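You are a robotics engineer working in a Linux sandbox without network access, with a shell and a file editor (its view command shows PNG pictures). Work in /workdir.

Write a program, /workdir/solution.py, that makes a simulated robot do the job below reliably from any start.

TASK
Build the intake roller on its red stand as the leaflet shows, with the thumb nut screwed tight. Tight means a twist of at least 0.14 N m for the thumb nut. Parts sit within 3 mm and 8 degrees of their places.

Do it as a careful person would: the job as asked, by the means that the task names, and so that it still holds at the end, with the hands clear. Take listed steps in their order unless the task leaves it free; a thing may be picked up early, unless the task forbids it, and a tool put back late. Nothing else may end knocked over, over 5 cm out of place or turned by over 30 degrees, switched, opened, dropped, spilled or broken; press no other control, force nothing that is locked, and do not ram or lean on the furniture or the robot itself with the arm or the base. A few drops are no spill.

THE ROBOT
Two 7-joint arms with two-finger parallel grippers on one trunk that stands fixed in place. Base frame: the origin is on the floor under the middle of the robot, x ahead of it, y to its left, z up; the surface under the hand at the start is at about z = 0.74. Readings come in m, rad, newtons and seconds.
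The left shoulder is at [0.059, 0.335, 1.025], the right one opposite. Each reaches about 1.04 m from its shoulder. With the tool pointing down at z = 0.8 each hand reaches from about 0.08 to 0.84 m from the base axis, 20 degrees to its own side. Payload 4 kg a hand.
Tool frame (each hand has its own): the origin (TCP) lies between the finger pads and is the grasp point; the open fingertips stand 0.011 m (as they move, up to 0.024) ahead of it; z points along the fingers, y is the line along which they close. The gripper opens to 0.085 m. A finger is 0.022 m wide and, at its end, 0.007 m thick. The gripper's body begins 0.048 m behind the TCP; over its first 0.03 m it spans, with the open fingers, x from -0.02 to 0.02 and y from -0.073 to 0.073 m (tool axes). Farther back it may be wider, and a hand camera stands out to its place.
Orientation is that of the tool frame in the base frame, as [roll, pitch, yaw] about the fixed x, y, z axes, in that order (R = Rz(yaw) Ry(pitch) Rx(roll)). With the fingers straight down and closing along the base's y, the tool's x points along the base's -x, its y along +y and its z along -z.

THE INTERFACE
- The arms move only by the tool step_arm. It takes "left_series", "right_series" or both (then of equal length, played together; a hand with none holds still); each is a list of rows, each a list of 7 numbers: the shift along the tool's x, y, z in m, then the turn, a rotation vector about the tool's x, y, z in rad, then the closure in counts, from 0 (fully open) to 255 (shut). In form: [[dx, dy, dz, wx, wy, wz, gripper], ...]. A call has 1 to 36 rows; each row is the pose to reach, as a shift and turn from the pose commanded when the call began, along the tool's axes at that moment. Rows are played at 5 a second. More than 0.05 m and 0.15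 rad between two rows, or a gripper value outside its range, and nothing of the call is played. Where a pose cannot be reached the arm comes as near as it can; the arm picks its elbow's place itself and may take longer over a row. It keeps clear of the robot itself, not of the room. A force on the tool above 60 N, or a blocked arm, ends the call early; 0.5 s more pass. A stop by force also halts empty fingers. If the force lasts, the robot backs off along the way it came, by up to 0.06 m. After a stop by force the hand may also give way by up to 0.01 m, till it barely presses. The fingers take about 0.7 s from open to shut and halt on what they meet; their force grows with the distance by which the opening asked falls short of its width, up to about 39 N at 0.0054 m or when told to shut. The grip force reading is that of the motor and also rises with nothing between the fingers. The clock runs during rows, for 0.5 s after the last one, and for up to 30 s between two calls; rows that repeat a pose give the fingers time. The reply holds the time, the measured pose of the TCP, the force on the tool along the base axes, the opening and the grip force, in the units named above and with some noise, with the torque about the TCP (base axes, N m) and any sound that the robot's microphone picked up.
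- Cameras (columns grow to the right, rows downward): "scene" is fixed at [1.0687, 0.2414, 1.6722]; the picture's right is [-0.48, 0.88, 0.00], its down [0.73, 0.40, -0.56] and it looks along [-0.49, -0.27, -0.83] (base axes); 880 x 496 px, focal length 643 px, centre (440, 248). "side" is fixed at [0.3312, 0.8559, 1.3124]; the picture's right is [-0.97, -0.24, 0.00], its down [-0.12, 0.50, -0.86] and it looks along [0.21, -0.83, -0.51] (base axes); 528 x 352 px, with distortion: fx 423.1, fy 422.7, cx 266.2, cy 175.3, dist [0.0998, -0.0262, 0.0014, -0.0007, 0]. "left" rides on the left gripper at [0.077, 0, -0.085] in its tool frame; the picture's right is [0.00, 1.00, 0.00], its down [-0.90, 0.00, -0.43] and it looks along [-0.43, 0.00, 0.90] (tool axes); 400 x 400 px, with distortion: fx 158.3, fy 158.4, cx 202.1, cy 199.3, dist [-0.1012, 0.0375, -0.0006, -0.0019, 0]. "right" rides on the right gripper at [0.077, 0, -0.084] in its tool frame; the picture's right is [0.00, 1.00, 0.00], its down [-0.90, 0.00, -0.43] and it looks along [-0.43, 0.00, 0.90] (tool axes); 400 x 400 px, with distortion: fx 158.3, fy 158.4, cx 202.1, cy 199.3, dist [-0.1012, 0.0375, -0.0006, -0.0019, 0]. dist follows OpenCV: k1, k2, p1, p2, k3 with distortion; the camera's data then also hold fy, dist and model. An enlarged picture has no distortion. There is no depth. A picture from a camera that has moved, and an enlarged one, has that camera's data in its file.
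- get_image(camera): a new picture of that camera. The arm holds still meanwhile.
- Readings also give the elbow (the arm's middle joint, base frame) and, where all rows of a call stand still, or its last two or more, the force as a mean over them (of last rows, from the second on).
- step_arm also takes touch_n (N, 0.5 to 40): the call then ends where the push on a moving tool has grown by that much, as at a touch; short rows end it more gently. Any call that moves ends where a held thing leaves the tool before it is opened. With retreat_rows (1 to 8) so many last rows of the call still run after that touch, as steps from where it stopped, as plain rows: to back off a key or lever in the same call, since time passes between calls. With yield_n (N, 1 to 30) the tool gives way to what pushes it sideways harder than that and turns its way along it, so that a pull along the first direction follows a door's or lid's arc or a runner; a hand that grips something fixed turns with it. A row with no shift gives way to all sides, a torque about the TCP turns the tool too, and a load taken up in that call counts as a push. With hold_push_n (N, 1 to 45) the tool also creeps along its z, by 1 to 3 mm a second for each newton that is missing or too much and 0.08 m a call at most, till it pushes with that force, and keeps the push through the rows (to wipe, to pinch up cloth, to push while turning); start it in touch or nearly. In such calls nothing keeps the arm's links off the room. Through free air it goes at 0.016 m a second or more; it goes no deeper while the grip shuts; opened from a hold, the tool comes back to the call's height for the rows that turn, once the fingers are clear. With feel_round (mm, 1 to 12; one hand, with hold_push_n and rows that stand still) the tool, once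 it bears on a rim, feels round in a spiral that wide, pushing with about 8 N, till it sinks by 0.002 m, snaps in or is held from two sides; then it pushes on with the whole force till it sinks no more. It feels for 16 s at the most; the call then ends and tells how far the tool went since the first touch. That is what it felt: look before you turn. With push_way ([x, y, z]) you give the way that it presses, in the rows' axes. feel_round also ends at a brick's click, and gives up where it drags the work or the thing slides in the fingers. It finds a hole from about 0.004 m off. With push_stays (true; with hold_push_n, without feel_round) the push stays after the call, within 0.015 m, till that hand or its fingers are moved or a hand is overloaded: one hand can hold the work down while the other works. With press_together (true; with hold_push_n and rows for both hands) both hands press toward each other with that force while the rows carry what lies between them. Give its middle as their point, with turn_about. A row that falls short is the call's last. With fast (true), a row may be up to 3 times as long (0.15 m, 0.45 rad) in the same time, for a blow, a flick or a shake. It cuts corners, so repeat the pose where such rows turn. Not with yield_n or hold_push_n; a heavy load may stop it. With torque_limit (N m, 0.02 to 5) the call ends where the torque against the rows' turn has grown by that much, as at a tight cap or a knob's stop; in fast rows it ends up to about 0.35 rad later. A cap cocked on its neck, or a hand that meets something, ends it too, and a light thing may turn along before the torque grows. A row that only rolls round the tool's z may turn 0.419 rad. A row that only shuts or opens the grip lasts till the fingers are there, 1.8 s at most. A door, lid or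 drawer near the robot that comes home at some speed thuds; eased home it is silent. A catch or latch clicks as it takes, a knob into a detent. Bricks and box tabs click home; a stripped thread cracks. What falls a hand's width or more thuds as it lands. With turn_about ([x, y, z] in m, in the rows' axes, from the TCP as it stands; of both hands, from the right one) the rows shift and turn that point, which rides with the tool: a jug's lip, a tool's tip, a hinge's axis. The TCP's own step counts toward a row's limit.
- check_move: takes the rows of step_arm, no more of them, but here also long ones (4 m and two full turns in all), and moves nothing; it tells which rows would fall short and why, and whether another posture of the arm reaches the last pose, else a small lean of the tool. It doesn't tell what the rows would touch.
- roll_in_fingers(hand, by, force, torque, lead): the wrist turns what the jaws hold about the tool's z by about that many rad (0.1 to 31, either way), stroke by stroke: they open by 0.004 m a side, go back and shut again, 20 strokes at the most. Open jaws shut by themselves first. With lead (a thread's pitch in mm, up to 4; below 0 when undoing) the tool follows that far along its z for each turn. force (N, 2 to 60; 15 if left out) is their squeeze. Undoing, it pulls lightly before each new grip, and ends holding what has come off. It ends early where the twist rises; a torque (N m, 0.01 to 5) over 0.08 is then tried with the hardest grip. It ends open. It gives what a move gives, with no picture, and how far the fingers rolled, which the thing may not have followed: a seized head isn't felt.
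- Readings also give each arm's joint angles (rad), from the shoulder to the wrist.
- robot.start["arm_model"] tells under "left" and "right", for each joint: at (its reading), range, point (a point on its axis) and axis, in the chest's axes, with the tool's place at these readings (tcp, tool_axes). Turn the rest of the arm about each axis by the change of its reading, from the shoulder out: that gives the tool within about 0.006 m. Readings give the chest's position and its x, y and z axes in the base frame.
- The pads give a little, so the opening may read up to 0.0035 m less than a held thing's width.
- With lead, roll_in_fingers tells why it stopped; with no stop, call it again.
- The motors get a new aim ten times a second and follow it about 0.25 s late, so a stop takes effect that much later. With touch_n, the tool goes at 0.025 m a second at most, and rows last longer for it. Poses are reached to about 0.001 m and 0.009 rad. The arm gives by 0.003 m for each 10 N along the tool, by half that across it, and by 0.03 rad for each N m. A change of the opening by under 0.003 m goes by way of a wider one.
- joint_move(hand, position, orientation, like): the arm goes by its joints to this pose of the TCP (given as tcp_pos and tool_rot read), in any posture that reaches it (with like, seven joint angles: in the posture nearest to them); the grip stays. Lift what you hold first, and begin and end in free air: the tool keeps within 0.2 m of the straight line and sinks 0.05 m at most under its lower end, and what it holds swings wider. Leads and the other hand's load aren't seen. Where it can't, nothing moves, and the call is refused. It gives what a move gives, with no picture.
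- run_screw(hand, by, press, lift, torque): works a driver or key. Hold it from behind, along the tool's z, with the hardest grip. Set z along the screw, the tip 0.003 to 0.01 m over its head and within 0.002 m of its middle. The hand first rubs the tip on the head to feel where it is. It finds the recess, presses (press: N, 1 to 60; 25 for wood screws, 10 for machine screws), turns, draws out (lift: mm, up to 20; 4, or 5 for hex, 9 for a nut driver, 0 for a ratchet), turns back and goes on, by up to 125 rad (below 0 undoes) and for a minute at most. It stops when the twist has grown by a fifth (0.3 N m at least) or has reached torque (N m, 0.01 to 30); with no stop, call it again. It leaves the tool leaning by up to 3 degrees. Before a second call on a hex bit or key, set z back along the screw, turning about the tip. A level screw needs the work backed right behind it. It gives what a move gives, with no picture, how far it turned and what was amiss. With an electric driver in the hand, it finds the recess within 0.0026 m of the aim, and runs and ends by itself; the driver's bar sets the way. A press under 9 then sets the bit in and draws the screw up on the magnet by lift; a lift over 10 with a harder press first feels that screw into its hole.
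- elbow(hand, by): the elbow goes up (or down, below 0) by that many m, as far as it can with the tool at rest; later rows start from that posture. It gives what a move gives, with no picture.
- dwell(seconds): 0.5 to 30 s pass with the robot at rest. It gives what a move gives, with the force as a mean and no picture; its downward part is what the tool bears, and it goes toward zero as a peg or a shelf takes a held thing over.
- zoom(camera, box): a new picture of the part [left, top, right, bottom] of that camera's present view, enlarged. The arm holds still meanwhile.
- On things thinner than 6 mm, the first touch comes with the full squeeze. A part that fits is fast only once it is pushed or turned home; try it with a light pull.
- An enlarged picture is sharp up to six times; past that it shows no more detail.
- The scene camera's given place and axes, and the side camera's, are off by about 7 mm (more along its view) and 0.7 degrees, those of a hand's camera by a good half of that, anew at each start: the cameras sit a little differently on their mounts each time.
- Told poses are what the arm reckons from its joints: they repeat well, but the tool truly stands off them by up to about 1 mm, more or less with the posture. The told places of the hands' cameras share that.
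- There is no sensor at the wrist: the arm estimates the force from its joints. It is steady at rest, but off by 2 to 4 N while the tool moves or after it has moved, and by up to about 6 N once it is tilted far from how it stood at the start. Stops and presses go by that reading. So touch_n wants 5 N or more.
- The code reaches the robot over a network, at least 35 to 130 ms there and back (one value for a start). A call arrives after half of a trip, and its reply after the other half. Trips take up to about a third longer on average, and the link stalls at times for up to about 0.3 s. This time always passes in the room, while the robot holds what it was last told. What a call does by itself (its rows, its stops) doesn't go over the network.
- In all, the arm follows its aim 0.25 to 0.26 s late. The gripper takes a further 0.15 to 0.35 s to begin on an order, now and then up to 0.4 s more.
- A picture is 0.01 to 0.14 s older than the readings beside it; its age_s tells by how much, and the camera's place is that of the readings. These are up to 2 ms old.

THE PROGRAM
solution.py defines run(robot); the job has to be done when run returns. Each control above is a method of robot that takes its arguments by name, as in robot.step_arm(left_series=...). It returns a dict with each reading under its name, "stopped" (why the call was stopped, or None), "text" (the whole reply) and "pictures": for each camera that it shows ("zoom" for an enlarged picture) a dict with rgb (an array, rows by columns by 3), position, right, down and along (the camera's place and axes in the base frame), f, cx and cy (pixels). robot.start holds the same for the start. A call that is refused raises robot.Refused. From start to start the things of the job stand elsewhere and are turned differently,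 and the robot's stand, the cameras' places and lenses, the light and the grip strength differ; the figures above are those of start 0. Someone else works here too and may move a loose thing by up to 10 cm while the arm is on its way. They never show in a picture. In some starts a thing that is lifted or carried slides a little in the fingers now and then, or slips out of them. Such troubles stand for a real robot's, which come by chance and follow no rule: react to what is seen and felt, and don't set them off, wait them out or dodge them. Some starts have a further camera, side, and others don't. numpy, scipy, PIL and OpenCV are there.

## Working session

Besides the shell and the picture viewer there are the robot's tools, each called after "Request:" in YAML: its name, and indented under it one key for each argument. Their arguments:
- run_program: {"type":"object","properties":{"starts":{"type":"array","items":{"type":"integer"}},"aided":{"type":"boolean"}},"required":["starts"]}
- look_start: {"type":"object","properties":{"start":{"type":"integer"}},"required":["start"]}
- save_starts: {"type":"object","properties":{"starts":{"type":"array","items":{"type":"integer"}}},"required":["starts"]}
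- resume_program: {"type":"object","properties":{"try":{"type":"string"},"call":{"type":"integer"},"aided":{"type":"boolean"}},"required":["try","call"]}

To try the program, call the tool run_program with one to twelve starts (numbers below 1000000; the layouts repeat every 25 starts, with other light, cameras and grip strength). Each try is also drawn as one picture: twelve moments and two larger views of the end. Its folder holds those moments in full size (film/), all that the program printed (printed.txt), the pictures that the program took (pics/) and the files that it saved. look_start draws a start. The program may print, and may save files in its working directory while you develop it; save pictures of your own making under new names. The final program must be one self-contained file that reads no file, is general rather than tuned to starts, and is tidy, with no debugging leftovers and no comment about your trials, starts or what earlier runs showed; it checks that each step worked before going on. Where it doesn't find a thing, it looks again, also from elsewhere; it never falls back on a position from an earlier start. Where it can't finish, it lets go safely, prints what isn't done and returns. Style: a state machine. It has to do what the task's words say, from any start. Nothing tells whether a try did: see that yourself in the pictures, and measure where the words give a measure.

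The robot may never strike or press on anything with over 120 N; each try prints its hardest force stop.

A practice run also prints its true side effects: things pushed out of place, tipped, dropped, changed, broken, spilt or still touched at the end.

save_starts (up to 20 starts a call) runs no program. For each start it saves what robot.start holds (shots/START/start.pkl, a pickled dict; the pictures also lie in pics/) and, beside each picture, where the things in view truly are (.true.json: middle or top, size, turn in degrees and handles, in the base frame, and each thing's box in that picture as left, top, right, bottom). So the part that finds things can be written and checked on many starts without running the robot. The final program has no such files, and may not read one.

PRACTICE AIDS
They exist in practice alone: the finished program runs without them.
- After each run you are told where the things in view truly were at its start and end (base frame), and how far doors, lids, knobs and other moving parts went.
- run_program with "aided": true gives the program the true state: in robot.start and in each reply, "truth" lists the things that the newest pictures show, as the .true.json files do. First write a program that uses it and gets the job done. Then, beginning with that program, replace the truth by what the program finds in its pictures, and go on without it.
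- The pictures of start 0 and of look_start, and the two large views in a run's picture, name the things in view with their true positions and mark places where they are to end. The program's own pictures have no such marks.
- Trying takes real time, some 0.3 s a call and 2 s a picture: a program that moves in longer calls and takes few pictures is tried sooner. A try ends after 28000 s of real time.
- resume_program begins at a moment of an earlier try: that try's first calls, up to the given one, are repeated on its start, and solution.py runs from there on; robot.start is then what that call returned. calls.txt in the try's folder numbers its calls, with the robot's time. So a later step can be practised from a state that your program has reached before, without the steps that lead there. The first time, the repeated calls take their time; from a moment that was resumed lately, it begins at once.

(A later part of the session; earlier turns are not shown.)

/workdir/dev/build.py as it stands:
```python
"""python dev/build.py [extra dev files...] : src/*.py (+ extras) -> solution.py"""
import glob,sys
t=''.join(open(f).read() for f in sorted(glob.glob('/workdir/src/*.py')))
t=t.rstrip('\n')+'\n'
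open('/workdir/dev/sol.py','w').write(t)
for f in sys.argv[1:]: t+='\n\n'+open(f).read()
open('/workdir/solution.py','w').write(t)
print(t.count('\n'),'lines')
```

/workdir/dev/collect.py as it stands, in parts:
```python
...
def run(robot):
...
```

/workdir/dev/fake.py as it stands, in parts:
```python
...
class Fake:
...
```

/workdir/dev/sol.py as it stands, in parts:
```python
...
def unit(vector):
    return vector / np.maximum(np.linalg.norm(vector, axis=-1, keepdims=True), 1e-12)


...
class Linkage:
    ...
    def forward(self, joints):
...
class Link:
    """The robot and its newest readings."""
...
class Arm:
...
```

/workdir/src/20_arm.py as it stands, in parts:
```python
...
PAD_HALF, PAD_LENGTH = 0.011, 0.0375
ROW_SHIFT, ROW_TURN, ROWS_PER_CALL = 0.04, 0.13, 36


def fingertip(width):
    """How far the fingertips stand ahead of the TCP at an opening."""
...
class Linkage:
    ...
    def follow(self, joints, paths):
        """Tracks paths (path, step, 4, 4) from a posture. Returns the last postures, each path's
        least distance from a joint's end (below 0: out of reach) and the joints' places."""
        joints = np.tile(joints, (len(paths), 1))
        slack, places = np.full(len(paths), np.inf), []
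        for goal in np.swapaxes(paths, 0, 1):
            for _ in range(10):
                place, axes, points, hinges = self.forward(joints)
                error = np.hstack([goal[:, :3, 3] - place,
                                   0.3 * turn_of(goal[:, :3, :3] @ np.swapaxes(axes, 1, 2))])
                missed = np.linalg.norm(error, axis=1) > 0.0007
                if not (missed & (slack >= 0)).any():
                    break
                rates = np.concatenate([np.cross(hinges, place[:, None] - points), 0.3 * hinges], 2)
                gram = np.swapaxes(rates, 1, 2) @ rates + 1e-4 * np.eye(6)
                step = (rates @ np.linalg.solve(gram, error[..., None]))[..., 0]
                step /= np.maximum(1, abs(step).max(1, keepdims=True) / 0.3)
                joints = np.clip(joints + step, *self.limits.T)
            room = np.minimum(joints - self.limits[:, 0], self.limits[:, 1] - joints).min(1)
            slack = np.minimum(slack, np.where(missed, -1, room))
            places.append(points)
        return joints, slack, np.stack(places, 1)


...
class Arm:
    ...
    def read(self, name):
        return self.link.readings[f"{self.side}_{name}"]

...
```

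```bash
cd /workdir && head -c 3000 runs/011_start1/log.txt; echo; grep -c . runs/0*/log.txt; head -c 1500 runs/008_start1/printed.txt; cat dev/lib0.py
```

```text
L0 37.8 [0.516, 0.0958, 0.8996] [-2.915, -1.558, -0.756] F [-2.8, 3.2, -4.7] T [-0.18, -0.45, -0.13] w 0.04 0.1 q [-0.213, 1.532, -0.71, 2.529, 0.541, -1.909, 1.051]  ['left hand out of reach, approached as far as the arm can: row 1 (row 1: joint 4 at its end (1 is at the shoulder); short by 0.004 m and 0.105 rad)']
R0 37.8 [0.5002, -0.2998, 1.0005] [-3.14, 0.002, 1.573] F [0.8, 0.2, -1.0] T [-0.1, 0.11, -0.11] w 0.0852 0.1 q [-0.363, 0.431, -0.635, 1.553, 0.265, 1.248, 1.26]  ['left hand out of reach, approached as far as the arm can: row 1 (row 1: joint 4 at its end (1 is at the shoulder); short by 0.004 m and 0.105 rad)']
OFF [0.45 0.35 1.  ] 39.1 [0.5162, 0.0961, 0.9002] [-2.801, -1.559, -0.871] F [-2.2, 4.0, -3.7] T [-0.1, -0.3, -0.33] w 0.0852 0.1 q [-0.213, 1.529, -0.712, 2.531, 0.539, -1.908, 1.051]  ['left hand out of reach, approached as far as the arm can: row 1 (row 1: joint 4 at its end (1 is at the shoulder); short by 0.035 m and 0.122 rad)']
OFF [0.45 0.35 1.  ] 39.9 [0.5161, 0.096, 0.9002] [-2.81, -1.559, -0.862] F [-2.1, 4.0, -3.6] T [-0.09, -0.27, -0.33] w 0.0852 0.1 q [-0.213, 1.529, -0.712, 2.531, 0.539, -1.908, 1.051]  ['left hand out of reach, approached as far as the arm can: row 1 (row 1: joint 4 at its end (1 is at the shoulder); short by 0.035 m and 0.122 rad)']
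OFF [0.45 0.35 1.  ] 40.7 [0.5161, 0.0961, 0.9002] [-2.814, -1.559, -0.859] F [-1.7, 3.7, -4.4] T [-0.16, -0.39, -0.31] w 0.0852 0.0 q [-0.213, 1.529, -0.712, 2.531, 0.539, -1.908, 1.051]  ['left hand out of reach, approached as far as the arm can: row 1 (row 1: joint 4 at its end (1 is at the shoulder); short by 0.035 m and 0.122 rad)']
OFF [0.45 0.38 1.  ] 42.4 [0.516, 0.0974, 0.9007] [-2.711, -1.555, -0.964] F [-2.6, 2.3, -4.3] T [-0.14, -0.4, 0.01] w 0.0852 0.0 q [-0.367, 1.691, -0.906, 2.531, 0.569, -1.747, 1.314]  ['left hand out of reach, approached as far as the arm can: row 1 (row 1: joint 4 at its end (1 is at the shoulder); short by 0.037 m and 0.122 rad)']
0 pre 46.1 [0.7122, -0.159, 0.7947] [3.138, -0.941, 1.107] F [3.2, 1.7, 1.9] T [-0.38, 0.4, 0.14] w 0.0448 0.1 q [-0.569, 1.293, -0.927, 1.475, -0.143, 0.34, 1.55]  []
at 47.5 [0.7111, -0.1584, 0.7732] [3.14, -0.939, 1.105] F [3.2, 1.7, 1.4] T [-0.21, 0.44, 0.39] w 0.0448 0.0 q [-0.565, 1.337, -0.923, 1.466, -0.129, 0.323, 1.569]  []
grip 49.1 [0.7121, -0.1591, 0.7734] [3.141, -0.937, 1.105] F [2.2, 1.4, 0.6] T [-0.13, 0.27, 0.25] w 0.0284 20.9 q [-0.565, 1.337, -0.922, 1.463, -0.129, 0.326, 1.569]  []
hover 53.4 [0.5987, 0.0128, 1.0067] [3.14, -0.942, 1.051] F [1.6, 0.5, 0.1] T [-0.08, 0.06, 0.1] w 0.0284 20.8 q [-0.307, 0.695, -0.946, 1.785, -0.356, 0.143, 1.1]  []
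on 55.9 [0.5995, 0.0119, 0.9659] [-3.141, -0.942, 1.049] F [3.3, 1.1, 0.8] T [-0.09, 0.35, 0.3] w 0.0284 20.7 q [-0.309, 0.791, -0.96, 1.829, -0.319, 0.04, 1.136]  []
OFF [0.6   0.011 0.81 ] 62.7 [0.5994, 0.0123, 0.8135] [3.136, -0.948, 1.056] F [1.0, -0.2, 7.7] T [-0.26, 0.2, 0.16] w 0.0284 20.8 q [-0.298, 1.196, -0.963, 1.888, -0.178,
runs/009_start1/log.txt:3
runs/010_start1/log.txt:44
runs/011_start1/log.txt:99
runs/012_start1/log.txt:7
pre 6.9 [0.6997, 0.0397, 0.8371] [-2.62, -0.003, -1.571] F [-1.5, 1.2, -1.0] T [-0.03, -0.37, 0.06] w 0.026 0.1 el 1.3 None []
at 10.0 [0.7304, 0.04, 0.7831] [-2.62, -0.003, -1.571] F [-2.2, 0.0, -1.1] T [-0.09, -0.37, 0.36] w 0.026 0.0 el 1.255 None []
grip 11.1 [0.7314, 0.0404, 0.7829] [-2.62, -0.003, -1.571] F [-1.4, 1.1, -2.0] T [-0.15, -0.28, 0.18] w 0.0128 20.6 el 1.255 None []
lift 12.6 [0.7307, 0.0401, 0.8134] [-2.62, -0.003, -1.571] F [-0.8, 0.7, -3.5] T [-0.07, -0.45, 0.01] w 0.0128 20.3 el 1.2711 None []
lift 14.3 [0.6197, 0.0405, 0.9301] [-2.62, -0.002, -1.571] F [-0.3, 1.1, -3.6] T [-0.09, -0.4, -0.03] w 0.0128 21.2 el 1.3729 None []
[[ 1.92296269e-16 -5.00000000e-01  8.66025404e-01]
 [-1.11022302e-16 -8.66025404e-01 -5.00000000e-01]
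 [ 1.00000000e+00  0.00000000e+00 -2.22044605e-16]]
up 17.6 [0.5897, 0.029, 0.9188] [0.482, -1.571, 2.138] F [-1.4, 3.0, -5.8] T [-0.15, -0.4, -0.09] w 0.0128 21.0 el 1.2119 None []
[0.29, 1.114, -0.276, 2.285, 0.108, -1.785, 0.269] [0.4229, 0.2283, 1.2119]
hover 18.6 [0.5895, 0.0297, 0.8751] [0.38, -1.567, 2.237] F [-3.6, 2.9, -3.7] T [0.1, -0.25, 0.02] w 0.0128 21.1 el 1.163 None []
watch 23.8 [0.6051, -0.1195, 0.8003] [-3.138, -1.224, 1.572] F [3.2, 0.0, 1.6] T [-0.32, 0.14, 0.49] w 0.0852 0.1 el 1.0849 None []
down 26.8 [0.5903, 0.0287, 0.8459] [0.159, -1.56, 2.459] F [-1.7, 2.6, -3.4] T [-0.2, -0.41, -0.06] w 0.0128 20.8 el 1.1279 stopped in row 11 (left hand): the force on the tool changed by as much as was asked; the commandedimport numpy as np, cv2
from scipy.spatial.transform import Rotation as Rot
DOWN=np.array([[-1.,0,0],[0,1,0],[0,0,-1]])
def Rz(a): return Rot.from_rotvec([0,0,a]).as_matrix()
def Ry(a): return Rot.from_rotvec([0,a,0]).as_matrix()
def Rx(a): return Rot.from_rotvec([a,0,0]).as_matrix()
class Arm:
    def __init__(s,robot,side):
        s.robot=robot; s.side=side; s.g=0
        s.r=robot.start
        s.p=np.array(s.r[side+'_tcp_pos']); s.R=Rot.from_euler('xyz',s.r[side+'_tool_rot']).as_matrix()
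    def meas(s):
        return np.array(s.r[s.side+'_tcp_pos']),Rot.from_euler('xyz',s.r[s.side+'_tool_rot']).as_matrix()
    def rows(s,p,R,g,step=0.04,astep=0.13,hold=0):
        d=s.R.T@(np.array(p)-s.p); w=Rot.from_matrix(s.R.T@R).as_rotvec()
        n=max(1,int(np.ceil(max(np.linalg.norm(d)/step,np.linalg.norm(w)/astep))))
        return [[*(d*k/n),*(w*k/n),g] for k in list(range(1,n+1))+[n]*hold]
    def go(s,p,R=None,g=None,step=0.04,astep=0.13,hold=0,**kw):
        if R is None: R=s.R
        if g is None: g=s.g
        rows=[[float(x) for x in r] for r in s.rows(p,R,g,step,astep,hold)]
        s.r=s.robot.step_arm(**{s.side+'_series':rows},**kw)
        s.g=g
        if s.r['stopped']:
            s.p,s.R=s.meas()
        else:
            s.p=np.array(p,float); s.R=R
            pm,Rm=s.meas()
            if np.linalg.norm(pm-s.p)>0.004 or Rot.from_matrix(Rm.T@R).magnitude()>0.02:
                show('OFF %s'%np.round(p,3),s); s.p,s.R=pm,Rm
        return s.r
def project(pic,P):
    d=np.array(P)-pic['position']
    x,y,z=d@pic['right'],d@pic['down'],d@pic['along']
    x/=z;y/=z
    if 'dist' in pic:
        k1,k2,p1,p2,k3=pic['dist']; r2=x*x+y*y; k=1+k1*r2+k2*r2*r2+k3*r2**3
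        x,y=x*k+2*p1*x*y+p2*(r2+2*x*x),y*k+p1*(r2+2*y*y)+2*p2*x*y
    return np.array([pic['cx']+pic['f']*x,pic['cy']+pic.get('fy',pic['f'])*y])
def zoom_at(robot,cam,pic,P,half):
    u,v=project(pic,P)
    h=pic['f']*half/((np.array(P)-pic['position'])@pic['along'])
    return robot.zoom(camera=cam,box=[int(u-h),int(v-h),int(u+h),int(v+h)])['pictures']['zoom']
def cam_now(robot,a):
    p,R=a.meas()
    return dict(position=p+R@[0.077,0,-0.0845],right=R[:,1],down=R@[-0.903,0,-0.4297],along=R@[-0.4297,0,0.903],f=158.3,cx=202.1,cy=199.3,dist=[-0.1012,0.0375,-0.0006,-0.0019,0])
def aim(a,t,r=0): return Rz(np.radians(a))@Ry(-np.radians(t))@Rx(np.radians(r))@np.diag([1.,-1,-1])
def show(tag,a):
    r=a.r; s=a.side
    extra=[l for l in r['text'].split('\n') if not l.startswith(('left_','right_','chest','clock','left joints','right joints'))]
    print(tag,r['clock'],r[s+'_tcp_pos'],r[s+'_tool_rot'],'F',r[s+'_ft_force'],'T',r[s+'_torque'],'w',r[s+'_width'],r[s+'_finger_force'],'q',r[s+'_joint angles'],(r['stopped'] or '')[:30],[e for e in extra if not e.startswith('stopped')],file=open('log.txt','a'))
def tipz(w): return -0.0324+np.sqrt(0.05715**2-(w/2-0.0052)**2)
def cnt(w): return int(round((0.0852-w)/0.000334))
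D=np.radians
```

```bash
cd /workdir && python dev/build.py && mkdir -p /tmp/w && cat > /tmp/w/ns.py <<'E'
import sys,re,pickle,numpy as np
sys.path.insert(0,'/workdir/dev')
import sol as M
np.set_printoptions(precision=2,suppress=True,linewidth=200)
s=pickle.load(open('/workdir/shots/1/start.pkl','rb'))
class R: start=s
l=M.Link(R); arms={k:M.Arm(l,k) for k in ('left','right')}
for f in ('010','011','012'):
  for line in open(f'/workdir/runs/{f}_start1/log.txt'):
    m=re.match(r'(.*?) ([\d.]+) \[(.*?)\] \[(.*?)\] F.* q \[(.*?)\]',line)
    if not m: continue
    p=np.array(eval(m[3])); q=np.array(eval(m[5]))
    best=min(arms,key=lambda k:np.linalg.norm(arms[k].linkage.forward(q[None])[0][0]-p))
    L=arms[best].linkage
    place,axes,points,hinges=L.forward(q[None])
    J=np.concatenate([np.cross(hinges,place[:,None]-points),hinges],2)[0].T
    n=np.linalg.svd(J)[2][-1]; n*=np.sign(n[2])
    S,E,W=points[0,1],points[0,3],points[0,5]
    u=M.unit(W-S); e=M.unit((E-S)-u*((E-S)@u)); up=M.unit(M.Z-u*u[2]); sw=np.degrees(np.arctan2(np.cross(up,e)@u,up@e))
    if m[1].split()[-1] in('pre','hover','at') or 1 and len(m[1])<6: print(f,best[0],m[1][:8].ljust(8),p,q,'n',n,'sw %.0f'%sw,'err %.4f'%np.linalg.norm(place[0]-p))
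E
python /tmp/w/ns.py | head -70
```

```text
540 lines
010 r 0 pre    [ 0.71 -0.16  0.79] [-0.57  1.3  -0.93  1.47 -0.14  0.34  1.55] n [ 0.09 -0.13  0.25  0.   -0.74  0.03  0.6 ] sw 51 err 0.0006
010 r at       [ 0.71 -0.16  0.77] [-0.57  1.34 -0.92  1.46 -0.13  0.33  1.57] n [ 0.09 -0.12  0.23  0.   -0.74  0.03  0.61] sw 52 err 0.0002
010 r grip     [ 0.71 -0.16  0.77] [-0.56  1.34 -0.92  1.46 -0.13  0.33  1.57] n [ 0.09 -0.12  0.23  0.   -0.74  0.03  0.61] sw 52 err 0.0009
010 r hover    [0.6  0.01 1.01] [-0.31  0.7  -0.95  1.78 -0.35  0.15  1.1 ] n [ 0.07 -0.07  0.14  0.   -0.72  0.04  0.67] sw 34 err 0.0006
010 r on       [0.6  0.01 0.97] [-0.31  0.79 -0.96  1.83 -0.32  0.04  1.14] n [ 0.02 -0.02  0.04  0.   -0.71  0.01  0.7 ] sw 38 err 0.0005
010 r down     [0.6  0.01 0.81] [-0.3   1.2  -0.96  1.89 -0.17 -0.27  1.31] n [ 0.09 -0.13  0.19  0.    0.62  0.04 -0.74] sw 51 err 0.0012
010 r open     [0.6  0.01 0.81] [-0.3   1.2  -0.96  1.89 -0.17 -0.27  1.31] n [ 0.09 -0.13  0.19  0.    0.62  0.04 -0.74] sw 51 err 0.0006
010 r 1 pre    [ 0.65 -0.29  0.79] [-0.92  1.32 -1.01  1.65  0.04  0.38  1.54] n [ 0.09 -0.15  0.24  0.   -0.73 -0.01  0.62] sw 56 err 0.0010
010 r at       [ 0.65 -0.29  0.77] [-0.92  1.35 -0.99  1.64  0.05  0.36  1.56] n [ 0.09 -0.14  0.23  0.   -0.73 -0.01  0.62] sw 57 err 0.0011
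010 r grip     [ 0.65 -0.29  0.77] [-0.92  1.35 -0.99  1.64  0.05  0.36  1.56] n [ 0.09 -0.14  0.23  0.   -0.73 -0.01  0.62] sw 57 err 0.0003
010 r hover    [0.6  0.01 1.01] [-0.31  0.71 -0.96  1.78 -0.24  0.14  0.99] n [ 0.06 -0.06  0.13  0.   -0.72  0.02  0.67] sw 35 err 0.0007
010 r on       [0.6  0.01 0.96] [-0.3   0.8  -0.96  1.83 -0.2   0.04  1.02] n [ 0.02 -0.02  0.03  0.   -0.71  0.01  0.7 ] sw 38 err 0.0006
010 r down     [0.6  0.01 0.82] [-0.28  1.15 -0.93  1.89 -0.09 -0.26  1.19] n [ 0.09 -0.12  0.19  0.    0.63  0.02 -0.74] sw 48 err 0.0013
010 r open     [0.6  0.01 0.82] [-0.28  1.15 -0.93  1.89 -0.09 -0.26  1.19] n [ 0.09 -0.12  0.19  0.    0.63  0.02 -0.74] sw 48 err 0.0010
010 r 2 pre    [ 0.73 -0.3   0.79] [-0.7   1.45 -1.05  1.04  0.12  0.93  1.58] n [ 0.11 -0.22  0.53  0.01 -0.71 -0.03  0.4 ] sw 61 err 0.0007
010 r at       [ 0.73 -0.3   0.77] [-0.7   1.48 -1.04  1.03  0.13  0.91  1.6 ] n [ 0.11 -0.21  0.52  0.01 -0.71 -0.04  0.4 ] sw 61 err 0.0009
010 r grip     [ 0.73 -0.3   0.77] [-0.7   1.48 -1.04  1.03  0.13  0.91  1.6 ] n [ 0.11 -0.21  0.52  0.01 -0.71 -0.04  0.4 ] sw 61 err 0.0009
010 r hover    [0.6  0.01 1.  ] [-0.32  0.72 -0.97  1.78 -0.18  0.13  0.94] n [ 0.05 -0.06  0.12  0.   -0.72  0.02  0.68] sw 36 err 0.0007
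010 r on       [0.6  0.01 0.96] [-0.3   0.8  -0.96  1.83 -0.14  0.03  0.96] n [ 0.01 -0.01  0.03  0.   -0.71  0.    0.7 ] sw 38 err 0.0010
010 r down     [0.6  0.01 0.84] [-0.27  1.09 -0.91  1.89  0.   -0.23  1.04] n [ 0.08 -0.1   0.17  0.    0.64  0.   -0.74] sw 45 err 0.0005
010 r open     [0.6  0.01 0.84] [-0.27  1.09 -0.91  1.89  0.   -0.23  1.04] n [ 0.08 -0.1   0.17  0.    0.64  0.   -0.74] sw 45 err 0.0003
010 r 3 pre    [ 0.5  -0.04  0.79] [-0.39  1.18 -0.88  2.24  0.11 -0.55  1.09] n [ 0.18 -0.22  0.32  0.    0.55 -0.03 -0.71] sw 48 err 0.0015
010 r at       [ 0.5  -0.04  0.77] [-0.38  1.23 -0.85  2.23  0.14 -0.58  1.1 ] n [ 0.2  -0.23  0.33  0.01  0.53 -0.05 -0.72] sw 48 err 0.0008
010 r grip     [ 0.5  -0.04  0.77] [-0.38  1.23 -0.85  2.23  0.14 -0.58  1.1 ] n [ 0.2  -0.23  0.33  0.01  0.53 -0.05 -0.72] sw 48 err 0.0008
010 r hover    [0.6  0.01 1.01] [-0.33  0.72 -1.    1.78 -0.06  0.14  0.82] n [ 0.06 -0.06  0.13  0.   -0.72  0.01  0.67] sw 37 err 0.0002
010 r on       [0.6  0.01 0.97] [-0.32  0.8  -0.97  1.83 -0.03  0.05  0.84] n [ 0.02 -0.02  0.04  0.   -0.71  0.    0.7 ] sw 38 err 0.0012
010 r down     [0.6  0.01 0.86] [-0.27  1.02 -0.9   1.89  0.08 -0.18  0.91] n [ 0.07 -0.08  0.15  0.    0.66 -0.01 -0.73] sw 43 err 0.0008
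010 r open     [0.6  0.01 0.86] [-0.27  1.02 -0.9   1.89  0.08 -0.19  0.91] n [ 0.07 -0.08  0.15  0.    0.66 -0.01 -0.73] sw 43 err 0.0010
010 r 4 pre    [ 0.5  -0.32  0.79] [-1.14  1.19 -0.84  2.4   0.37 -0.48  1.09] n [ 0.17 -0.2   0.29  0.    0.6  -0.12 -0.69] sw 46 err 0.0002
010 r at       [ 0.5  -0.32  0.77] [-1.12  1.24 -0.8   2.39  0.4  -0.51  1.12] n [ 0.19 -0.2   0.3   0.    0.59 -0.13 -0.69] sw 46 err 0.0002
010 r grip     [ 0.5  -0.32  0.77] [-1.13  1.24 -0.8   2.39  0.4  -0.51  1.12] n [ 0.19 -0.2   0.3   0.    0.59 -0.13 -0.69] sw 46 err 0.0009
010 r hover    [0.6  0.01 1.  ] [-0.33  0.74 -1.01  1.78  0.08  0.13  0.7 ] n [ 0.05 -0.06  0.12  0.   -0.72 -0.01  0.68] sw 38 err 0.0002
010 r on       [0.6  0.01 0.96] [-0.3   0.81 -0.97  1.82  0.11  0.04  0.72] n [ 0.01 -0.02  0.03  0.   -0.71 -0.    0.7 ] sw 38 err 0.0007
010 r down     [0.6  0.01 0.87] [-0.25  0.98 -0.88  1.88  0.18 -0.17  0.78] n [ 0.07 -0.08  0.14  0.    0.66 -0.02 -0.73] sw 41 err 0.0004
010 r open     [0.6  0.01 0.87] [-0.25  0.98 -0.88  1.88  0.18 -0.17  0.77] n [ 0.07 -0.08  0.14  0.    0.66 -0.02 -0.73] sw 41 err 0.0005
010 l 5 pre    [0.8  0.05 0.94] [-0.27  1.63 -0.89  1.31  1.14 -1.14  0.33] n [ 0.23 -0.31  0.62  0.01 -0.43 -0.47 -0.24] sw -58 err 0.0004
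010 l at       [0.82 0.04 0.93] [-0.23  1.66 -0.89  1.23  1.15 -1.13  0.3 ] n [ 0.22 -0.3   0.63  0.01 -0.46 -0.44 -0.23] sw -58 err 0.0004
010 l grip     [0.82 0.04 0.93] [-0.23  1.66 -0.89  1.23  1.15 -1.13  0.3 ] n [ 0.22 -0.3   0.63  0.01 -0.46 -0.44 -0.23] sw -58 err 0.0004
010 l hover    [ 0.62 -0.04  1.22] [-0.23  1.11 -1.26  2.    0.39 -1.24  0.92] n [ 0.14 -0.47  0.55  0.   -0.03 -0.23 -0.64] sw -60 err 0.0005
011 l L0       [0.52 0.1  0.9 ] [-0.21  1.53 -0.71  2.53  0.54 -1.91  1.05] n [ 0.37 -0.35  0.47  0.01 -0.12 -0.34 -0.62] sw -52 err 0.0008
011 r R0       [ 0.5 -0.3  1. ] [-0.36  0.43 -0.64  1.55  0.27  1.25  1.26] n [ 0.45 -0.16  0.73  0.02 -0.36 -0.08  0.33] sw 17 err 0.0008
011 r 0 pre    [ 0.71 -0.16  0.79] [-0.57  1.29 -0.93  1.48 -0.14  0.34  1.55] n [ 0.09 -0.13  0.24  0.   -0.74  0.03  0.6 ] sw 51 err 0.0009
011 r at       [ 0.71 -0.16  0.77] [-0.56  1.34 -0.92  1.47 -0.13  0.32  1.57] n [ 0.09 -0.12  0.23  0.   -0.74  0.03  0.61] sw 52 err 0.0004
011 r grip     [ 0.71 -0.16  0.77] [-0.56  1.34 -0.92  1.46 -0.13  0.33  1.57] n [ 0.09 -0.12  0.23  0.   -0.74  0.03  0.61] sw 52 err 0.0001
011 r hover    [0.6  0.01 1.01] [-0.31  0.69 -0.95  1.78 -0.36  0.14  1.1 ] n [ 0.07 -0.07  0.14  0.   -0.72  0.04  0.67] sw 34 err 0.0003
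011 r on       [0.6  0.01 0.97] [-0.31  0.79 -0.96  1.83 -0.32  0.04  1.14] n [ 0.02 -0.02  0.04  0.   -0.71  0.01  0.7 ] sw 38 err 0.0005
011 r down     [0.6  0.01 0.81] [-0.3   1.2  -0.96  1.89 -0.18 -0.28  1.31] n [ 0.09 -0.13  0.2   0.    0.62  0.04 -0.74] sw 51 err 0.0003
011 r open     [0.6  0.01 0.81] [-0.3   1.2  -0.96  1.89 -0.18 -0.28  1.31] n [ 0.09 -0.13  0.2   0.    0.62  0.04 -0.74] sw 51 err 0.0008
011 r 1 pre    [ 0.65 -0.3   0.79] [-0.92  1.31 -1.    1.65  0.03  0.38  1.54] n [ 0.09 -0.15  0.24  0.   -0.73 -0.    0.62] sw 56 err 0.0010
011 r at       [ 0.65 -0.3   0.77] [-0.91  1.35 -0.99  1.64  0.05  0.36  1.55] n [ 0.09 -0.14  0.23  0.   -0.73 -0.01  0.62] sw 56 err 0.0008
011 r grip     [ 0.65 -0.3   0.77] [-0.92  1.35 -0.99  1.64  0.05  0.35  1.55] n [ 0.09 -0.14  0.22  0.   -0.73 -0.01  0.62] sw 56 err 0.0004
011 r hover    [0.6  0.01 1.  ] [-0.31  0.71 -0.96  1.78 -0.23  0.14  0.99] n [ 0.06 -0.06  0.13  0.   -0.72  0.02  0.67] sw 35 err 0.0011
011 r on       [0.6  0.01 0.98] [-0.31  0.76 -0.96  1.8  -0.21  0.09  1.  ] n [ 0.04 -0.04  0.08  0.   -0.72  0.01  0.69] sw 37 err 0.0013
011 r open     [0.6  0.01 0.98] [-0.3   0.75 -0.95  1.79 -0.22  0.1   0.99] n [ 0.04 -0.05  0.09  0.   -0.72  0.02  0.68] sw 36 err 0.0005
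011 r 2 pre    [ 0.73 -0.3   0.79] [-0.71  1.42 -1.02  1.06  0.09  0.91  1.6 ] n [ 0.12 -0.21  0.52  0.01 -0.71 -0.02  0.41] sw 59 err 0.0010
011 r at       [ 0.73 -0.3   0.77] [-0.7   1.46 -1.01  1.06  0.1   0.9   1.62] n [ 0.12 -0.21  0.52  0.01 -0.71 -0.03  0.41] sw 59 err 0.0004
011 r grip     [ 0.73 -0.3   0.77] [-0.7   1.46 -1.01  1.06  0.1   0.9   1.62] n [ 0.12 -0.21  0.52  0.01 -0.71 -0.03  0.41] sw 59 err 0.0005
011 r hover    [0.6  0.01 1.  ] [-0.3   0.71 -0.95  1.78 -0.21  0.14  0.96] n [ 0.06 -0.06  0.13  0.   -0.72  0.02  0.67] sw 35 err 0.0005
011 r on       [0.6  0.01 0.99] [-0.3   0.75 -0.96  1.8  -0.2   0.09  0.98] n [ 0.04 -0.04  0.08  0.   -0.72  0.01  0.69] sw 36 err 0.0005
011 r open     [0.6  0.01 0.99] [-0.3   0.74 -0.96  1.8  -0.2   0.09  0.98] n [ 0.04 -0.04  0.08  0.   -0.72  0.01  0.69] sw 36 err 0.0008
011 r 3 pre    [ 0.5  -0.04  0.79] [-0.41  1.2  -0.92  2.25  0.03 -0.56  1.18] n [ 0.17 -0.23  0.32  0.    0.55 -0.   -0.72] sw 50 err 0.0004
011 r at       [ 0.5  -0.04  0.77] [-0.4   1.25 -0.89  2.24  0.07 -0.58  1.19] n [ 0.19 -0.24  0.33  0.    0.53 -0.02 -0.72] sw 51 err 0.0011
011 r grip     [ 0.5  -0.04  0.77] [-0.4   1.25 -0.89  2.24  0.07 -0.58  1.19] n [ 0.19 -0.24  0.33  0.    0.53 -0.02 -0.72] sw 50 err 0.0005
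011 r hover    [0.6  0.01 1.01] [-0.32  0.7  -0.97  1.78 -0.15  0.15  0.89] n [ 0.06 -0.07  0.14  0.   -0.72  0.02  0.67] sw 35 err 0.0005
011 r on       [0.6  0.01 1.01] [-0.33  0.71 -0.98  1.78 -0.14  0.14  0.9 ] n [ 0.06 -0.06  0.12  0.   -0.72  0.01  0.68] sw 35 err 0.0011
011 r open     [0.6  0.01 1.01] [-0.33  0.7  -0.98  1.79 -0.14  0.13  0.9 ] n [ 0.06 -0.06  0.12  0.   -0.72  0.01  0.68] sw 35 err 0.0005
011 r 4 pre    [ 0.49 -0.32  0.79] [-1.19  1.24 -0.92  2.41  0.2  -0.45  1.29] n [ 0.14 -0.19  0.25  0.    0.63 -0.05 -0.7 ] sw 52 err 0.0006
011 r at       [ 0.49 -0.32  0.77] [-1.18  1.3  -0.88  2.39  0.22 -0.48  1.32] n [ 0.15 -0.2   0.26  0.    0.61 -0.06 -0.7 ] sw 52 err 0.0008
011 r grip     [ 0.49 -0.32  0.77] [-1.18  1.29 -0.88  2.4   0.22 -0.48  1.32] n [ 0.16 -0.2   0.26  0.    0.61 -0.07 -0.7 ] sw 52 err 0.0003
011 r hover    [0.6  0.01 1.  ] [-0.33  0.72 -0.98  1.78 -0.1   0.14  0.86] n [ 0.06 -0.06  0.12  0.   -0.72  0.01  0.68] sw 36 err 0.0008
```

```bash
cd /workdir && python - <<'E'
p='src/20_arm.py'
t=open(p).read()
t=t.replace('''            for _ in range(10):
                place, axes, points, hinges = self.forward(joints)''','''            for round_ in range(10):
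                place, axes, points, hinges = self.forward(joints)''')
t=t.replace('''                step = (rates @ np.linalg.solve(gram, error[..., None]))[..., 0]
''','''                drift = (round_ < 2) * POSTURE_PULL * (EASY_POSTURE - joints)
                error -= (drift[:, None] @ rates)[:, 0]
                step = drift + (rates @ np.linalg.solve(gram, error[..., None]))[..., 0]
''')
t=t.replace('''ROW_SHIFT, ROW_TURN, ROWS_PER_CALL = 0.04, 0.13, 36
''','''ROW_SHIFT, ROW_TURN, ROWS_PER_CALL = 0.04, 0.13, 36
EASY_POSTURE = np.array([0, 0, -0.9, 0, 0, 0, 0])       # the arm keeps its elbow up and out
POSTURE_PULL = np.array([0, 0, 0.3, 0, 0.02, 0, 0])
''')
open(p,'w').write(t)
E
python dev/build.py dev/collect.py && cat > /tmp/w/tc.py <<'E'
import sys,time,importlib.util
sys.path.insert(0,'/workdir/dev'); sys.path.insert(0,'/workdir')
import solution as M
from fake import Fake
for s in map(int,sys.argv[1:]):
    t=time.time(); M.run(Fake(s,M)); print(s,time.time()-t); print(open('log.txt').read())
E
cd /tmp/w && python tc.py 2 12 2>&1 | cut -c1-200
```

```text
599 lines
2 5.618449687957764
survey True [(np.float64(5.551115123125783e-17), np.float64(3.2052986310575404e-16)), (np.float64(2.498001805406602e-16), np.float64(5.118184645812238e-16))]
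survey True [(np.float64(1.2412670766236366e-16), np.float64(3.2052986310575404e-16)), (np.float64(4.335559509131367e-16), np.float64(5.118184645812238e-16))]
survey True [(np.float64(1.1102230246251565e-16), np.float64(2.9972275422040724e-16)), (np.float64(5.978733960281817e-16), np.float64(5.131057143717474e-16))]
survey True [(np.float64(2.3714374201337736e-16), np.float64(2.9972275422040724e-16)), (np.float64(6.004449063730082e-16), np.float64(5.131057143717474e-16))]
hub left True cost 1.48 head -100 14 [0. 0.] [-0.476  1.376 -1.094  1.257  0.162  0.963  1.62 ] t 19.0 0
hub left True cost 2.34 head -25 11 [0. 0.] [-0.201  1.142 -0.971  2.238 -0.456 -1.099  0.993] t 21.8 0
hub left True cost 1.25 head 55 12 [0. 0.] [ 0.227  1.11  -1.002  1.195 -1.943 -1.48   0.941] t 24.8 0
hub left True cost 0.76 head 15 7 [0. 0.] [ 0.036  1.137 -1.124  1.012 -2.174 -1.461  1.966] t 26.8 0
shaft left True cost 0.68 head -30 7 [0. 0.] [-0.331  0.863 -1.192  1.524 -2.103 -0.928  2.616] t 28.8 0
part left NO VIEW
part left True cost 1.06 head -30 6 [0. 0.] [-0.775  1.301 -1.102  1.854 -0.566 -0.394  1.735] t 30.6 3
part left True cost 0.72 head -45 3 [0. 0.] [-0.829  1.209 -0.778  1.438 -0.499  0.428  1.807] t 31.8 3
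part left True cost 0.80 head 15 10 [0. 0.] [ 0.042  0.939  0.006  1.128  0.143  0.745 -0.391] t 34.4 3
part left True cost 1.20 head -75 13 [0. 0.] [-1.077  1.464 -1.219  1.146  0.328  1.189  1.637] t 37.6 3
part left True cost 0.77 head -75 3 [0. 0.] [-1.044  1.458 -1.039  0.846  0.16   1.422  1.843] t 38.8 3
hub right True cost 1.57 head 100 14 [0. 0.] [-0.233  1.419 -1.157  1.191  0.26   0.822  1.425] t 45.0 3
hub right True cost 2.14 head 25 11 [0. 0.] [ 0.228  1.077 -0.826  1.973 -0.681 -1.04   0.894] t 47.8 3
hub right True cost 1.52 head -55 12 [0. 0.] [ 0.587  1.288 -1.019  0.621 -1.874 -1.671  1.08 ] t 50.8 3
hub right True cost 1.08 head -15 7 [0. 0.] [ 0.411  1.265 -1.109  0.525 -2.116 -1.618  2.002] t 52.8 3
part right True cost 2.30 head 90 16 [0. 0.] [-0.45   1.121 -0.854  1.951 -0.69   0.311  2.227] t 56.6 5
part right True cost 0.93 head 90 5 [0. 0.] [-0.362  1.234 -0.713  1.218 -0.357  0.888  1.87 ] t 58.2 5
part right True cost 1.56 head 150 9 [0. 0.] [ 0.048  1.416 -0.888  0.85   0.093  1.593  2.06 ] t 60.6 5
part right True cost 1.01 head 90 9 [0. 0.] [-0.499  1.422 -0.879  0.743 -0.052  1.319  1.791] t 63.0 5
part right True cost 0.78 head 90 3 [0. 0.] [-0.721  1.379 -0.888  0.922 -0.015  1.339  1.885] t 64.2 5
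part right True cost 0.74 head 30 10 [0. 0.] [-0.266  0.739 -0.387  1.625  0.166  0.514  0.405] t 66.8 5
part right True cost 1.27 head 105 12 [0. 0.] [-0.898  1.405 -0.993  1.024  0.209  1.556  2.04 ] t 69.8 6

12 4.927944898605347
survey True [(np.float64(1.1102230246251565e-16), np.float64(2.830631334403984e-16)), (np.float64(5.551115123125783e-17), np.float64(1.3420922362924426e-16))]
survey True [(np.float64(1.1102230246251565e-16), np.float64(2.830631334403984e-16)), (np.float64(1.2412670766236366e-16), np.float64(1.3420922362924426e-16))]
survey True [(np.float64(1.6653345369377348e-16), np.float64(1.9689865263225396e-16)), (np.float64(1.1102230246251565e-16), np.float64(1.2246467991473535e-16))]
survey True [(np.float64(1.1443916996305594e-16), np.float64(1.9689865263225396e-16)), (np.float64(2.7755575615628914e-17), np.float64(1.2246467991473535e-16))]
hub left True cost 1.57 head -100 14 [0. 0.] [-0.213  1.421 -1.16   1.179  0.266  0.818  1.412] t 19.0 0
hub left True cost 2.13 head -25 11 [0. 0.] [ 0.255  1.073 -0.814  1.95  -0.7   -1.029  0.894] t 21.8 0
hub left True cost 1.61 head 55 12 [0. 0.] [ 0.618  1.303 -1.02   0.562 -1.865 -1.686  1.103] t 24.8 0
hub left True cost 1.33 head 15 7 [0. 0.] [ 0.446  1.278 -1.107  0.464 -2.11  -1.637  2.022] t 26.8 0
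part left True cost 2.37 head -90 16 [0. 0.] [-0.353  1.189 -0.912  1.921 -0.653  0.191  2.151] t 30.6 2
shaft left True cost 0.63 head -75 8 [0. 0.] [ 0.091  0.97  -0.555  0.817  0.11   1.161  0.913] t 32.8 2
part left True cost 0.99 head -90 6 [0. 0.] [-0.545  1.382 -0.999  1.104  0.053  1.017  1.689] t 34.6 2
part left True cost 1.06 head -105 3 [0. 0.] [-0.629  1.324 -0.966  1.246  0.058  1.18   1.871] t 35.8 2
part left True cost 0.81 head -105 3 [0. 0.] [-0.488  1.429 -0.914  0.715  0.038  1.536  1.911] t 37.0 2
part left True cost 0.82 head -75 5 [0. 0.] [-0.667  1.354 -0.9    1.02  -0.079  1.006  1.703] t 38.6 2
part left True cost 0.87 head -75 3 [0. 0.] [-0.914  1.292 -0.915  1.354 -0.066  0.905  1.81 ] t 39.8 2
part left True cost 0.80 head -15 10 [0. 0.] [-0.054  0.68  -0.114  1.715 -0.025  0.408  0.26 ] t 42.4 2
hub right True cost 1.47 head 100 14 [0. 0.] [-0.492  1.376 -1.089  1.255  0.158  0.977  1.635] t 48.0 2
hub right True cost 2.36 head 25 11 [0. 0.] [-0.235  1.153 -0.98   2.254 -0.44  -1.101  1.008] t 50.8 3
hub right True cost 1.25 head -55 12 [0. 0.] [ 0.207  1.101 -1.001  1.223 -1.943 -1.468  0.937] t 53.8 3
hub right True cost 0.76 head -15 7 [0. 0.] [ 0.013  1.13  -1.125  1.039 -2.177 -1.451  1.967] t 55.8 3
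part right True cost 2.24 head 105 21 [0. 0.] [-0.596  1.066 -0.674  1.89  -0.42   0.748  2.309] t 60.6 5
part right True cost 0.81 head 90 9 [0. 0.] [-0.601  1.448 -0.824  0.609 -0.067  1.517  1.89 ] t 63.0 5
part right True cost 0.74 head 75 3 [0. 0.] [-0.683  1.418 -0.87   0.76  -0.075  1.242  1.753] t 64.2 5
part right True cost 0.70 head 75 3 [0. 0.] [-0.84   1.416 -0.884  0.776 -0.034  1.351  1.827] t 65.4 5
part right True cost 0.79 head 75 4 [0. 0.] [-1.065  1.41  -0.884  0.851  0.02   1.453  1.948] t 66.8 5
```

Request:
run_program:
  starts: [2,8,12,14,15,16]
  aided: true

```text
start 2: the program ran to its end; ended at 82 s after 54 calls; force stops 0; side effects: none; picture: runs/013_start2/film.png
truly, at the start (base frame, m): roller shaft middle [0.74, 0.07, 0.767], turned 0.0 degrees; ball bearing middle [0.787, 0.335, 0.751], turned -25.0 degrees; toothed pulley middle [0.524, -0.355, 0.749], turned -4.0 degrees; roller wheel middle [0.634, 0.476, 0.75], turned 4.0 degrees; short spacer middle [0.419, 0.039, 0.746], turned -80.0 degrees; roller wheel middle [0.658, -0.285, 0.758], turned -129.0 degrees; long spacer middle [0.473, 0.028, 0.755], turned -140.0 degrees; roller wheel middle [0.637, 0.39, 0.759], turned 2.0 degrees; short spacer middle [0.772, 0.232, 0.755], turned -11.0 degrees; roller wheel middle [0.662, -0.037, 0.759], turned 160.0 degrees; ball bearing middle [0.574, 0.177, 0.753], turned -11.0 degrees; thumb nut middle [0.72, -0.191, 0.759], turned -16.0 degrees; roller stand middle [0.605, 0.07, 0.764], turned -90.0 degrees; roller board middle [0.635, 0.07, 0.753], turned -90.0 degrees
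truly, at the end (base frame, m): roller shaft middle [0.74, 0.07, 0.767], turned 0.0 degrees; ball bearing middle [0.787, 0.335, 0.751], turned -25.0 degrees; toothed pulley middle [0.524, -0.355, 0.749], turned -4.0 degrees; roller wheel middle [0.634, 0.476, 0.75], turned 4.0 degrees; short spacer middle [0.419, 0.039, 0.746], turned -80.0 degrees; roller wheel middle [0.658, -0.285, 0.758], turned -129.0 degrees; long spacer middle [0.473, 0.028, 0.755], turned -140.0 degrees; roller wheel middle [0.637, 0.39, 0.759], turned 2.0 degrees; short spacer middle [0.772, 0.232, 0.755], turned -11.0 degrees; roller wheel middle [0.662, -0.037, 0.759], turned 160.0 degrees; ball bearing middle [0.574, 0.177, 0.753], turned -11.0 degrees; thumb nut middle [0.72, -0.191, 0.759], turned -16.0 degrees

start 8: the program ran to its end; ended at 89 s after 61 calls; force stops 0; side effects: none; picture: runs/013_start8/film.png
truly, at the start (base frame, m): roller shaft middle [0.79, 0.07, 0.767], turned 0.0 degrees; ball bearing middle [0.673, 0.45, 0.744], turned 162.0 degrees; toothed pulley middle [0.536, -0.31, 0.749], turned 120.0 degrees; roller wheel middle [0.61, 0.3, 0.759], turned -44.0 degrees; short spacer middle [0.827, -0.204, 0.755], turned -134.0 degrees; roller wheel middle [0.722, -0.167, 0.759], turned 67.0 degrees; long spacer middle [0.692, 0.16, 0.764], turned -163.0 degrees; roller wheel middle [0.771, 0.372, 0.759], turned 133.0 degrees; short spacer middle [0.706, 0.334, 0.755], turned 150.0 degrees; roller wheel middle [0.719, -0.295, 0.756], turned 160.0 degrees; ball bearing middle [0.534, 0.063, 0.751], turned -148.0 degrees; thumb nut middle [0.706, -0.229, 0.759], turned 162.0 degrees; roller stand middle [0.655, 0.07, 0.764], turned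 -90.0 degrees
truly, at the end (base frame, m): roller shaft middle [0.79, 0.07, 0.767], turned 0.0 degrees; ball bearing middle [0.673, 0.45, 0.744], turned 162.0 degrees; toothed pulley middle [0.536, -0.31, 0.749], turned 120.0 degrees; roller wheel middle [0.61, 0.3, 0.759], turned -44.0 degrees; short spacer middle [0.827, -0.204, 0.755], turned -134.0 degrees; roller wheel middle [0.722, -0.167, 0.759], turned 67.0 degrees; long spacer middle [0.692, 0.16, 0.764], turned -163.0 degrees; roller wheel middle [0.771, 0.372, 0.759], turned 133.0 degrees; short spacer middle [0.706, 0.334, 0.755], turned 150.0 degrees; roller wheel middle [0.719, -0.295, 0.756], turned 160.0 degrees; ball bearing middle [0.534, 0.063, 0.751], turned -148.0 degrees; thumb nut middle [0.706, -0.229, 0.759], turned 162.0 degrees

start 12: the program ran to its end; ended at 93 s after 60 calls; force stops 0; side effects: none; picture: runs/013_start12/film.png
truly, at the start (base frame, m): roller shaft middle [0.74, -0.08, 0.767], turned 0.0 degrees; ball bearing middle [0.675, 0.116, 0.753], turned 35.0 degrees; toothed pulley middle [0.758, -0.315, 0.758], turned 92.0 degrees; roller wheel middle [0.56, 0.15, 0.759], turned -44.0 degrees; short spacer middle [0.406, -0.09, 0.746], turned 8.0 degrees; roller wheel middle [0.611, -0.499, 0.75], turned -127.0 degrees; long spacer middle [0.643, 0.197, 0.764], turned 8.0 degrees; roller wheel middle [0.745, 0.237, 0.759], turned -46.0 degrees; short spacer middle [0.648, 0.289, 0.75], turned -180.0 degrees; roller wheel middle [0.706, -0.402, 0.759], turned 4.0 degrees; ball bearing middle [0.472, -0.079, 0.744], turned -9.0 degrees; thumb nut middle [0.701, -0.295, 0.759], turned -3.0 degrees; roller stand middle [0.605, -0.08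, 0.764], turned -90.0 degrees; roller board middle [0.635, -0.08, 0.753], turned -90.0 degrees
truly, at the end (base frame, m): roller shaft middle [0.74, -0.08, 0.767], turned 0.0 degrees; ball bearing middle [0.675, 0.116, 0.753], turned 35.0 degrees; toothed pulley middle [0.758, -0.315, 0.758], turned 92.0 degrees; roller wheel middle [0.56, 0.15, 0.759], turned -44.0 degrees; short spacer middle [0.406, -0.09, 0.746], turned 8.0 degrees; roller wheel middle [0.611, -0.499, 0.75], turned -127.0 degrees; long spacer middle [0.643, 0.197, 0.764], turned 8.0 degrees; roller wheel middle [0.745, 0.237, 0.759], turned -46.0 degrees; short spacer middle [0.648, 0.289, 0.75], turned -180.0 degrees; roller wheel middle [0.706, -0.402, 0.759], turned 4.0 degrees; ball bearing middle [0.472, -0.079, 0.744], turned -9.0 degrees; thumb nut middle [0.701, -0.295, 0.759], turned -3.0 degrees; roller stand middle [0.605, -0.08, 0.764], turned -90.0 degrees

start 14: the program ran to its end; ended at 92 s after 60 calls; force stops 0; side effects: none; picture: runs/013_start14/film.png
truly, at the start (base frame, m): roller shaft middle [0.74, -0.03, 0.767], turned 0.0 degrees; ball bearing middle [0.503, -0.072, 0.753], turned -27.0 degrees; toothed pulley middle [0.484, -0.436, 0.749], turned 58.0 degrees; roller wheel middle [0.497, 0.02, 0.759], turned -137.0 degrees; short spacer middle [0.747, -0.233, 0.755], turned 177.0 degrees; roller wheel middle [0.6, -0.435, 0.75], turned -32.0 degrees; long spacer middle [0.808, 0.266, 0.751], turned 97.0 degrees; roller wheel middle [0.643, 0.302, 0.759], turned -65.0 degrees; short spacer middle [0.686, 0.067, 0.755], turned -157.0 degrees; roller wheel middle [0.737, -0.41, 0.75], turned -67.0 degrees; ball bearing middle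 [0.74, -0.289, 0.753], turned -141.0 degrees; thumb nut middle [0.595, -0.347, 0.759], turned 66.0 degrees; roller stand middle [0.605, -0.03, 0.764], turned -90.0 degrees; roller board middle [0.635, -0.03, 0.753], turned -90.0 degrees
truly, at the end (base frame, m): roller shaft middle [0.74, -0.03, 0.767], turned 0.0 degrees; ball bearing middle [0.503, -0.072, 0.753], turned -27.0 degrees; toothed pulley middle [0.484, -0.436, 0.749], turned 58.0 degrees; roller wheel middle [0.497, 0.02, 0.759], turned -137.0 degrees; short spacer middle [0.747, -0.233, 0.755], turned 177.0 degrees; roller wheel middle [0.6, -0.435, 0.75], turned -32.0 degrees; long spacer middle [0.808, 0.266, 0.751], turned 97.0 degrees; roller wheel middle [0.58, 0.243, 0.759], turned -62.0 degrees; short spacer middle [0.686, 0.067, 0.755], turned -157.0 degrees; roller wheel middle [0.737, -0.41, 0.75], turned -67.0 degrees; ball bearing middle [0.74, -0.289, 0.753], turned -141.0 degrees; thumb nut middle [0.595, -0.347, 0.759], turned 66.0 degrees

start 15: the program ran to its end; ended at 90 s after 60 calls; force stops 0; side effects: none; picture: runs/013_start15/film.png
truly, at the start (base frame, m): roller shaft middle [0.74, -0.03, 0.767], turned 0.0 degrees; ball bearing middle [0.723, 0.166, 0.753], turned -78.0 degrees; toothed pulley middle [0.577, -0.442, 0.749], turned -68.0 degrees; roller wheel middle [0.658, 0.171, 0.759], turned 9.0 degrees; short spacer middle [0.469, 0.007, 0.751], turned 91.0 degrees; roller wheel middle [0.73, -0.203, 0.759], turned 167.0 degrees; long spacer middle [0.514, 0.077, 0.764], turned 0.0 degrees; roller wheel middle [0.73, 0.286, 0.759], turned -155.0 degrees; short spacer middle [0.65, 0.372, 0.746], turned -104.0 degrees;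 roller wheel middle [0.754, -0.417, 0.75], turned 49.0 degrees; ball bearing middle [0.666, -0.235, 0.753], turned -143.0 degrees; thumb nut middle [0.469, -0.045, 0.752], turned 95.0 degrees; roller stand middle [0.605, -0.03, 0.764], turned -90.0 degrees; roller board middle [0.635, -0.03, 0.753], turned -90.0 degrees
truly, at the end (base frame, m): roller shaft middle [0.74, -0.03, 0.767], turned 0.0 degrees; ball bearing middle [0.723, 0.166, 0.753], turned -78.0 degrees; toothed pulley middle [0.577, -0.442, 0.749], turned -68.0 degrees; roller wheel middle [0.658, 0.171, 0.759], turned 9.0 degrees; short spacer middle [0.469, 0.007, 0.751], turned 91.0 degrees; roller wheel middle [0.73, -0.203, 0.759], turned 167.0 degrees; long spacer middle [0.514, 0.077, 0.764], turned 0.0 degrees; roller wheel middle [0.725, 0.235, 0.759], turned -158.0 degrees; short spacer middle [0.65, 0.372, 0.746], turned -104.0 degrees; roller wheel middle [0.754, -0.417, 0.75], turned 49.0 degrees; ball bearing middle [0.666, -0.235, 0.753], turned -143.0 degrees; thumb nut middle [0.469, -0.045, 0.752], turned 95.0 degrees

start 16: the program ran to its end; ended at 89 s after 56 calls; force stops 0; side effects: none; picture: runs/013_start16/film.png
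truly, at the start (base frame, m): roller shaft middle [0.74, -0.03, 0.767], turned 0.0 degrees; ball bearing middle [0.647, 0.309, 0.753], turned 70.0 degrees; toothed pulley middle [0.661, -0.257, 0.758], turned 151.0 degrees; roller wheel middle [0.648, 0.117, 0.759], turned 92.0 degrees; short spacer middle [0.728, -0.334, 0.755], turned 63.0 degrees; roller wheel middle [0.47, -0.07, 0.755], turned -112.0 degrees; long spacer middle [0.625, 0.187, 0.764], turned -56.0 degrees; roller wheel middle [0.69, 0.244, 0.759], turned 13.0 degrees; short spacer middle [0.571, 0.056, 0.755], turned 7.0 degrees; roller wheel middle [0.623, -0.398, 0.755], turned 138.0 degrees; ball bearing middle [0.784, -0.301, 0.752], turned -91.0 degrees; thumb nut middle [0.698, -0.123, 0.759], turned -16.0 degrees; roller stand middle [0.605, -0.03, 0.764], turned -90.0 degrees; roller board middle [0.635, -0.03, 0.753], turned -90.0 degrees
truly, at the end (base frame, m): roller shaft middle [0.74, -0.03, 0.767], turned 0.0 degrees; ball bearing middle [0.647, 0.309, 0.753], turned 70.0 degrees; toothed pulley middle [0.661, -0.257, 0.758], turned 151.0 degrees; roller wheel middle [0.648, 0.117, 0.759], turned 92.0 degrees; short spacer middle [0.728, -0.334, 0.755], turned 63.0 degrees; roller wheel middle [0.47, -0.07, 0.755], turned -112.0 degrees; long spacer middle [0.625, 0.187, 0.764], turned -56.0 degrees; roller wheel middle [0.69, 0.244, 0.759], turned 13.0 degrees; short spacer middle [0.571, 0.056, 0.755], turned 7.0 degrees; roller wheel middle [0.623, -0.398, 0.755], turned 138.0 degrees; ball bearing middle [0.784, -0.301, 0.752], turned -91.0 degrees; thumb nut middle [0.698, -0.123, 0.759], turned -16.0 degrees
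```

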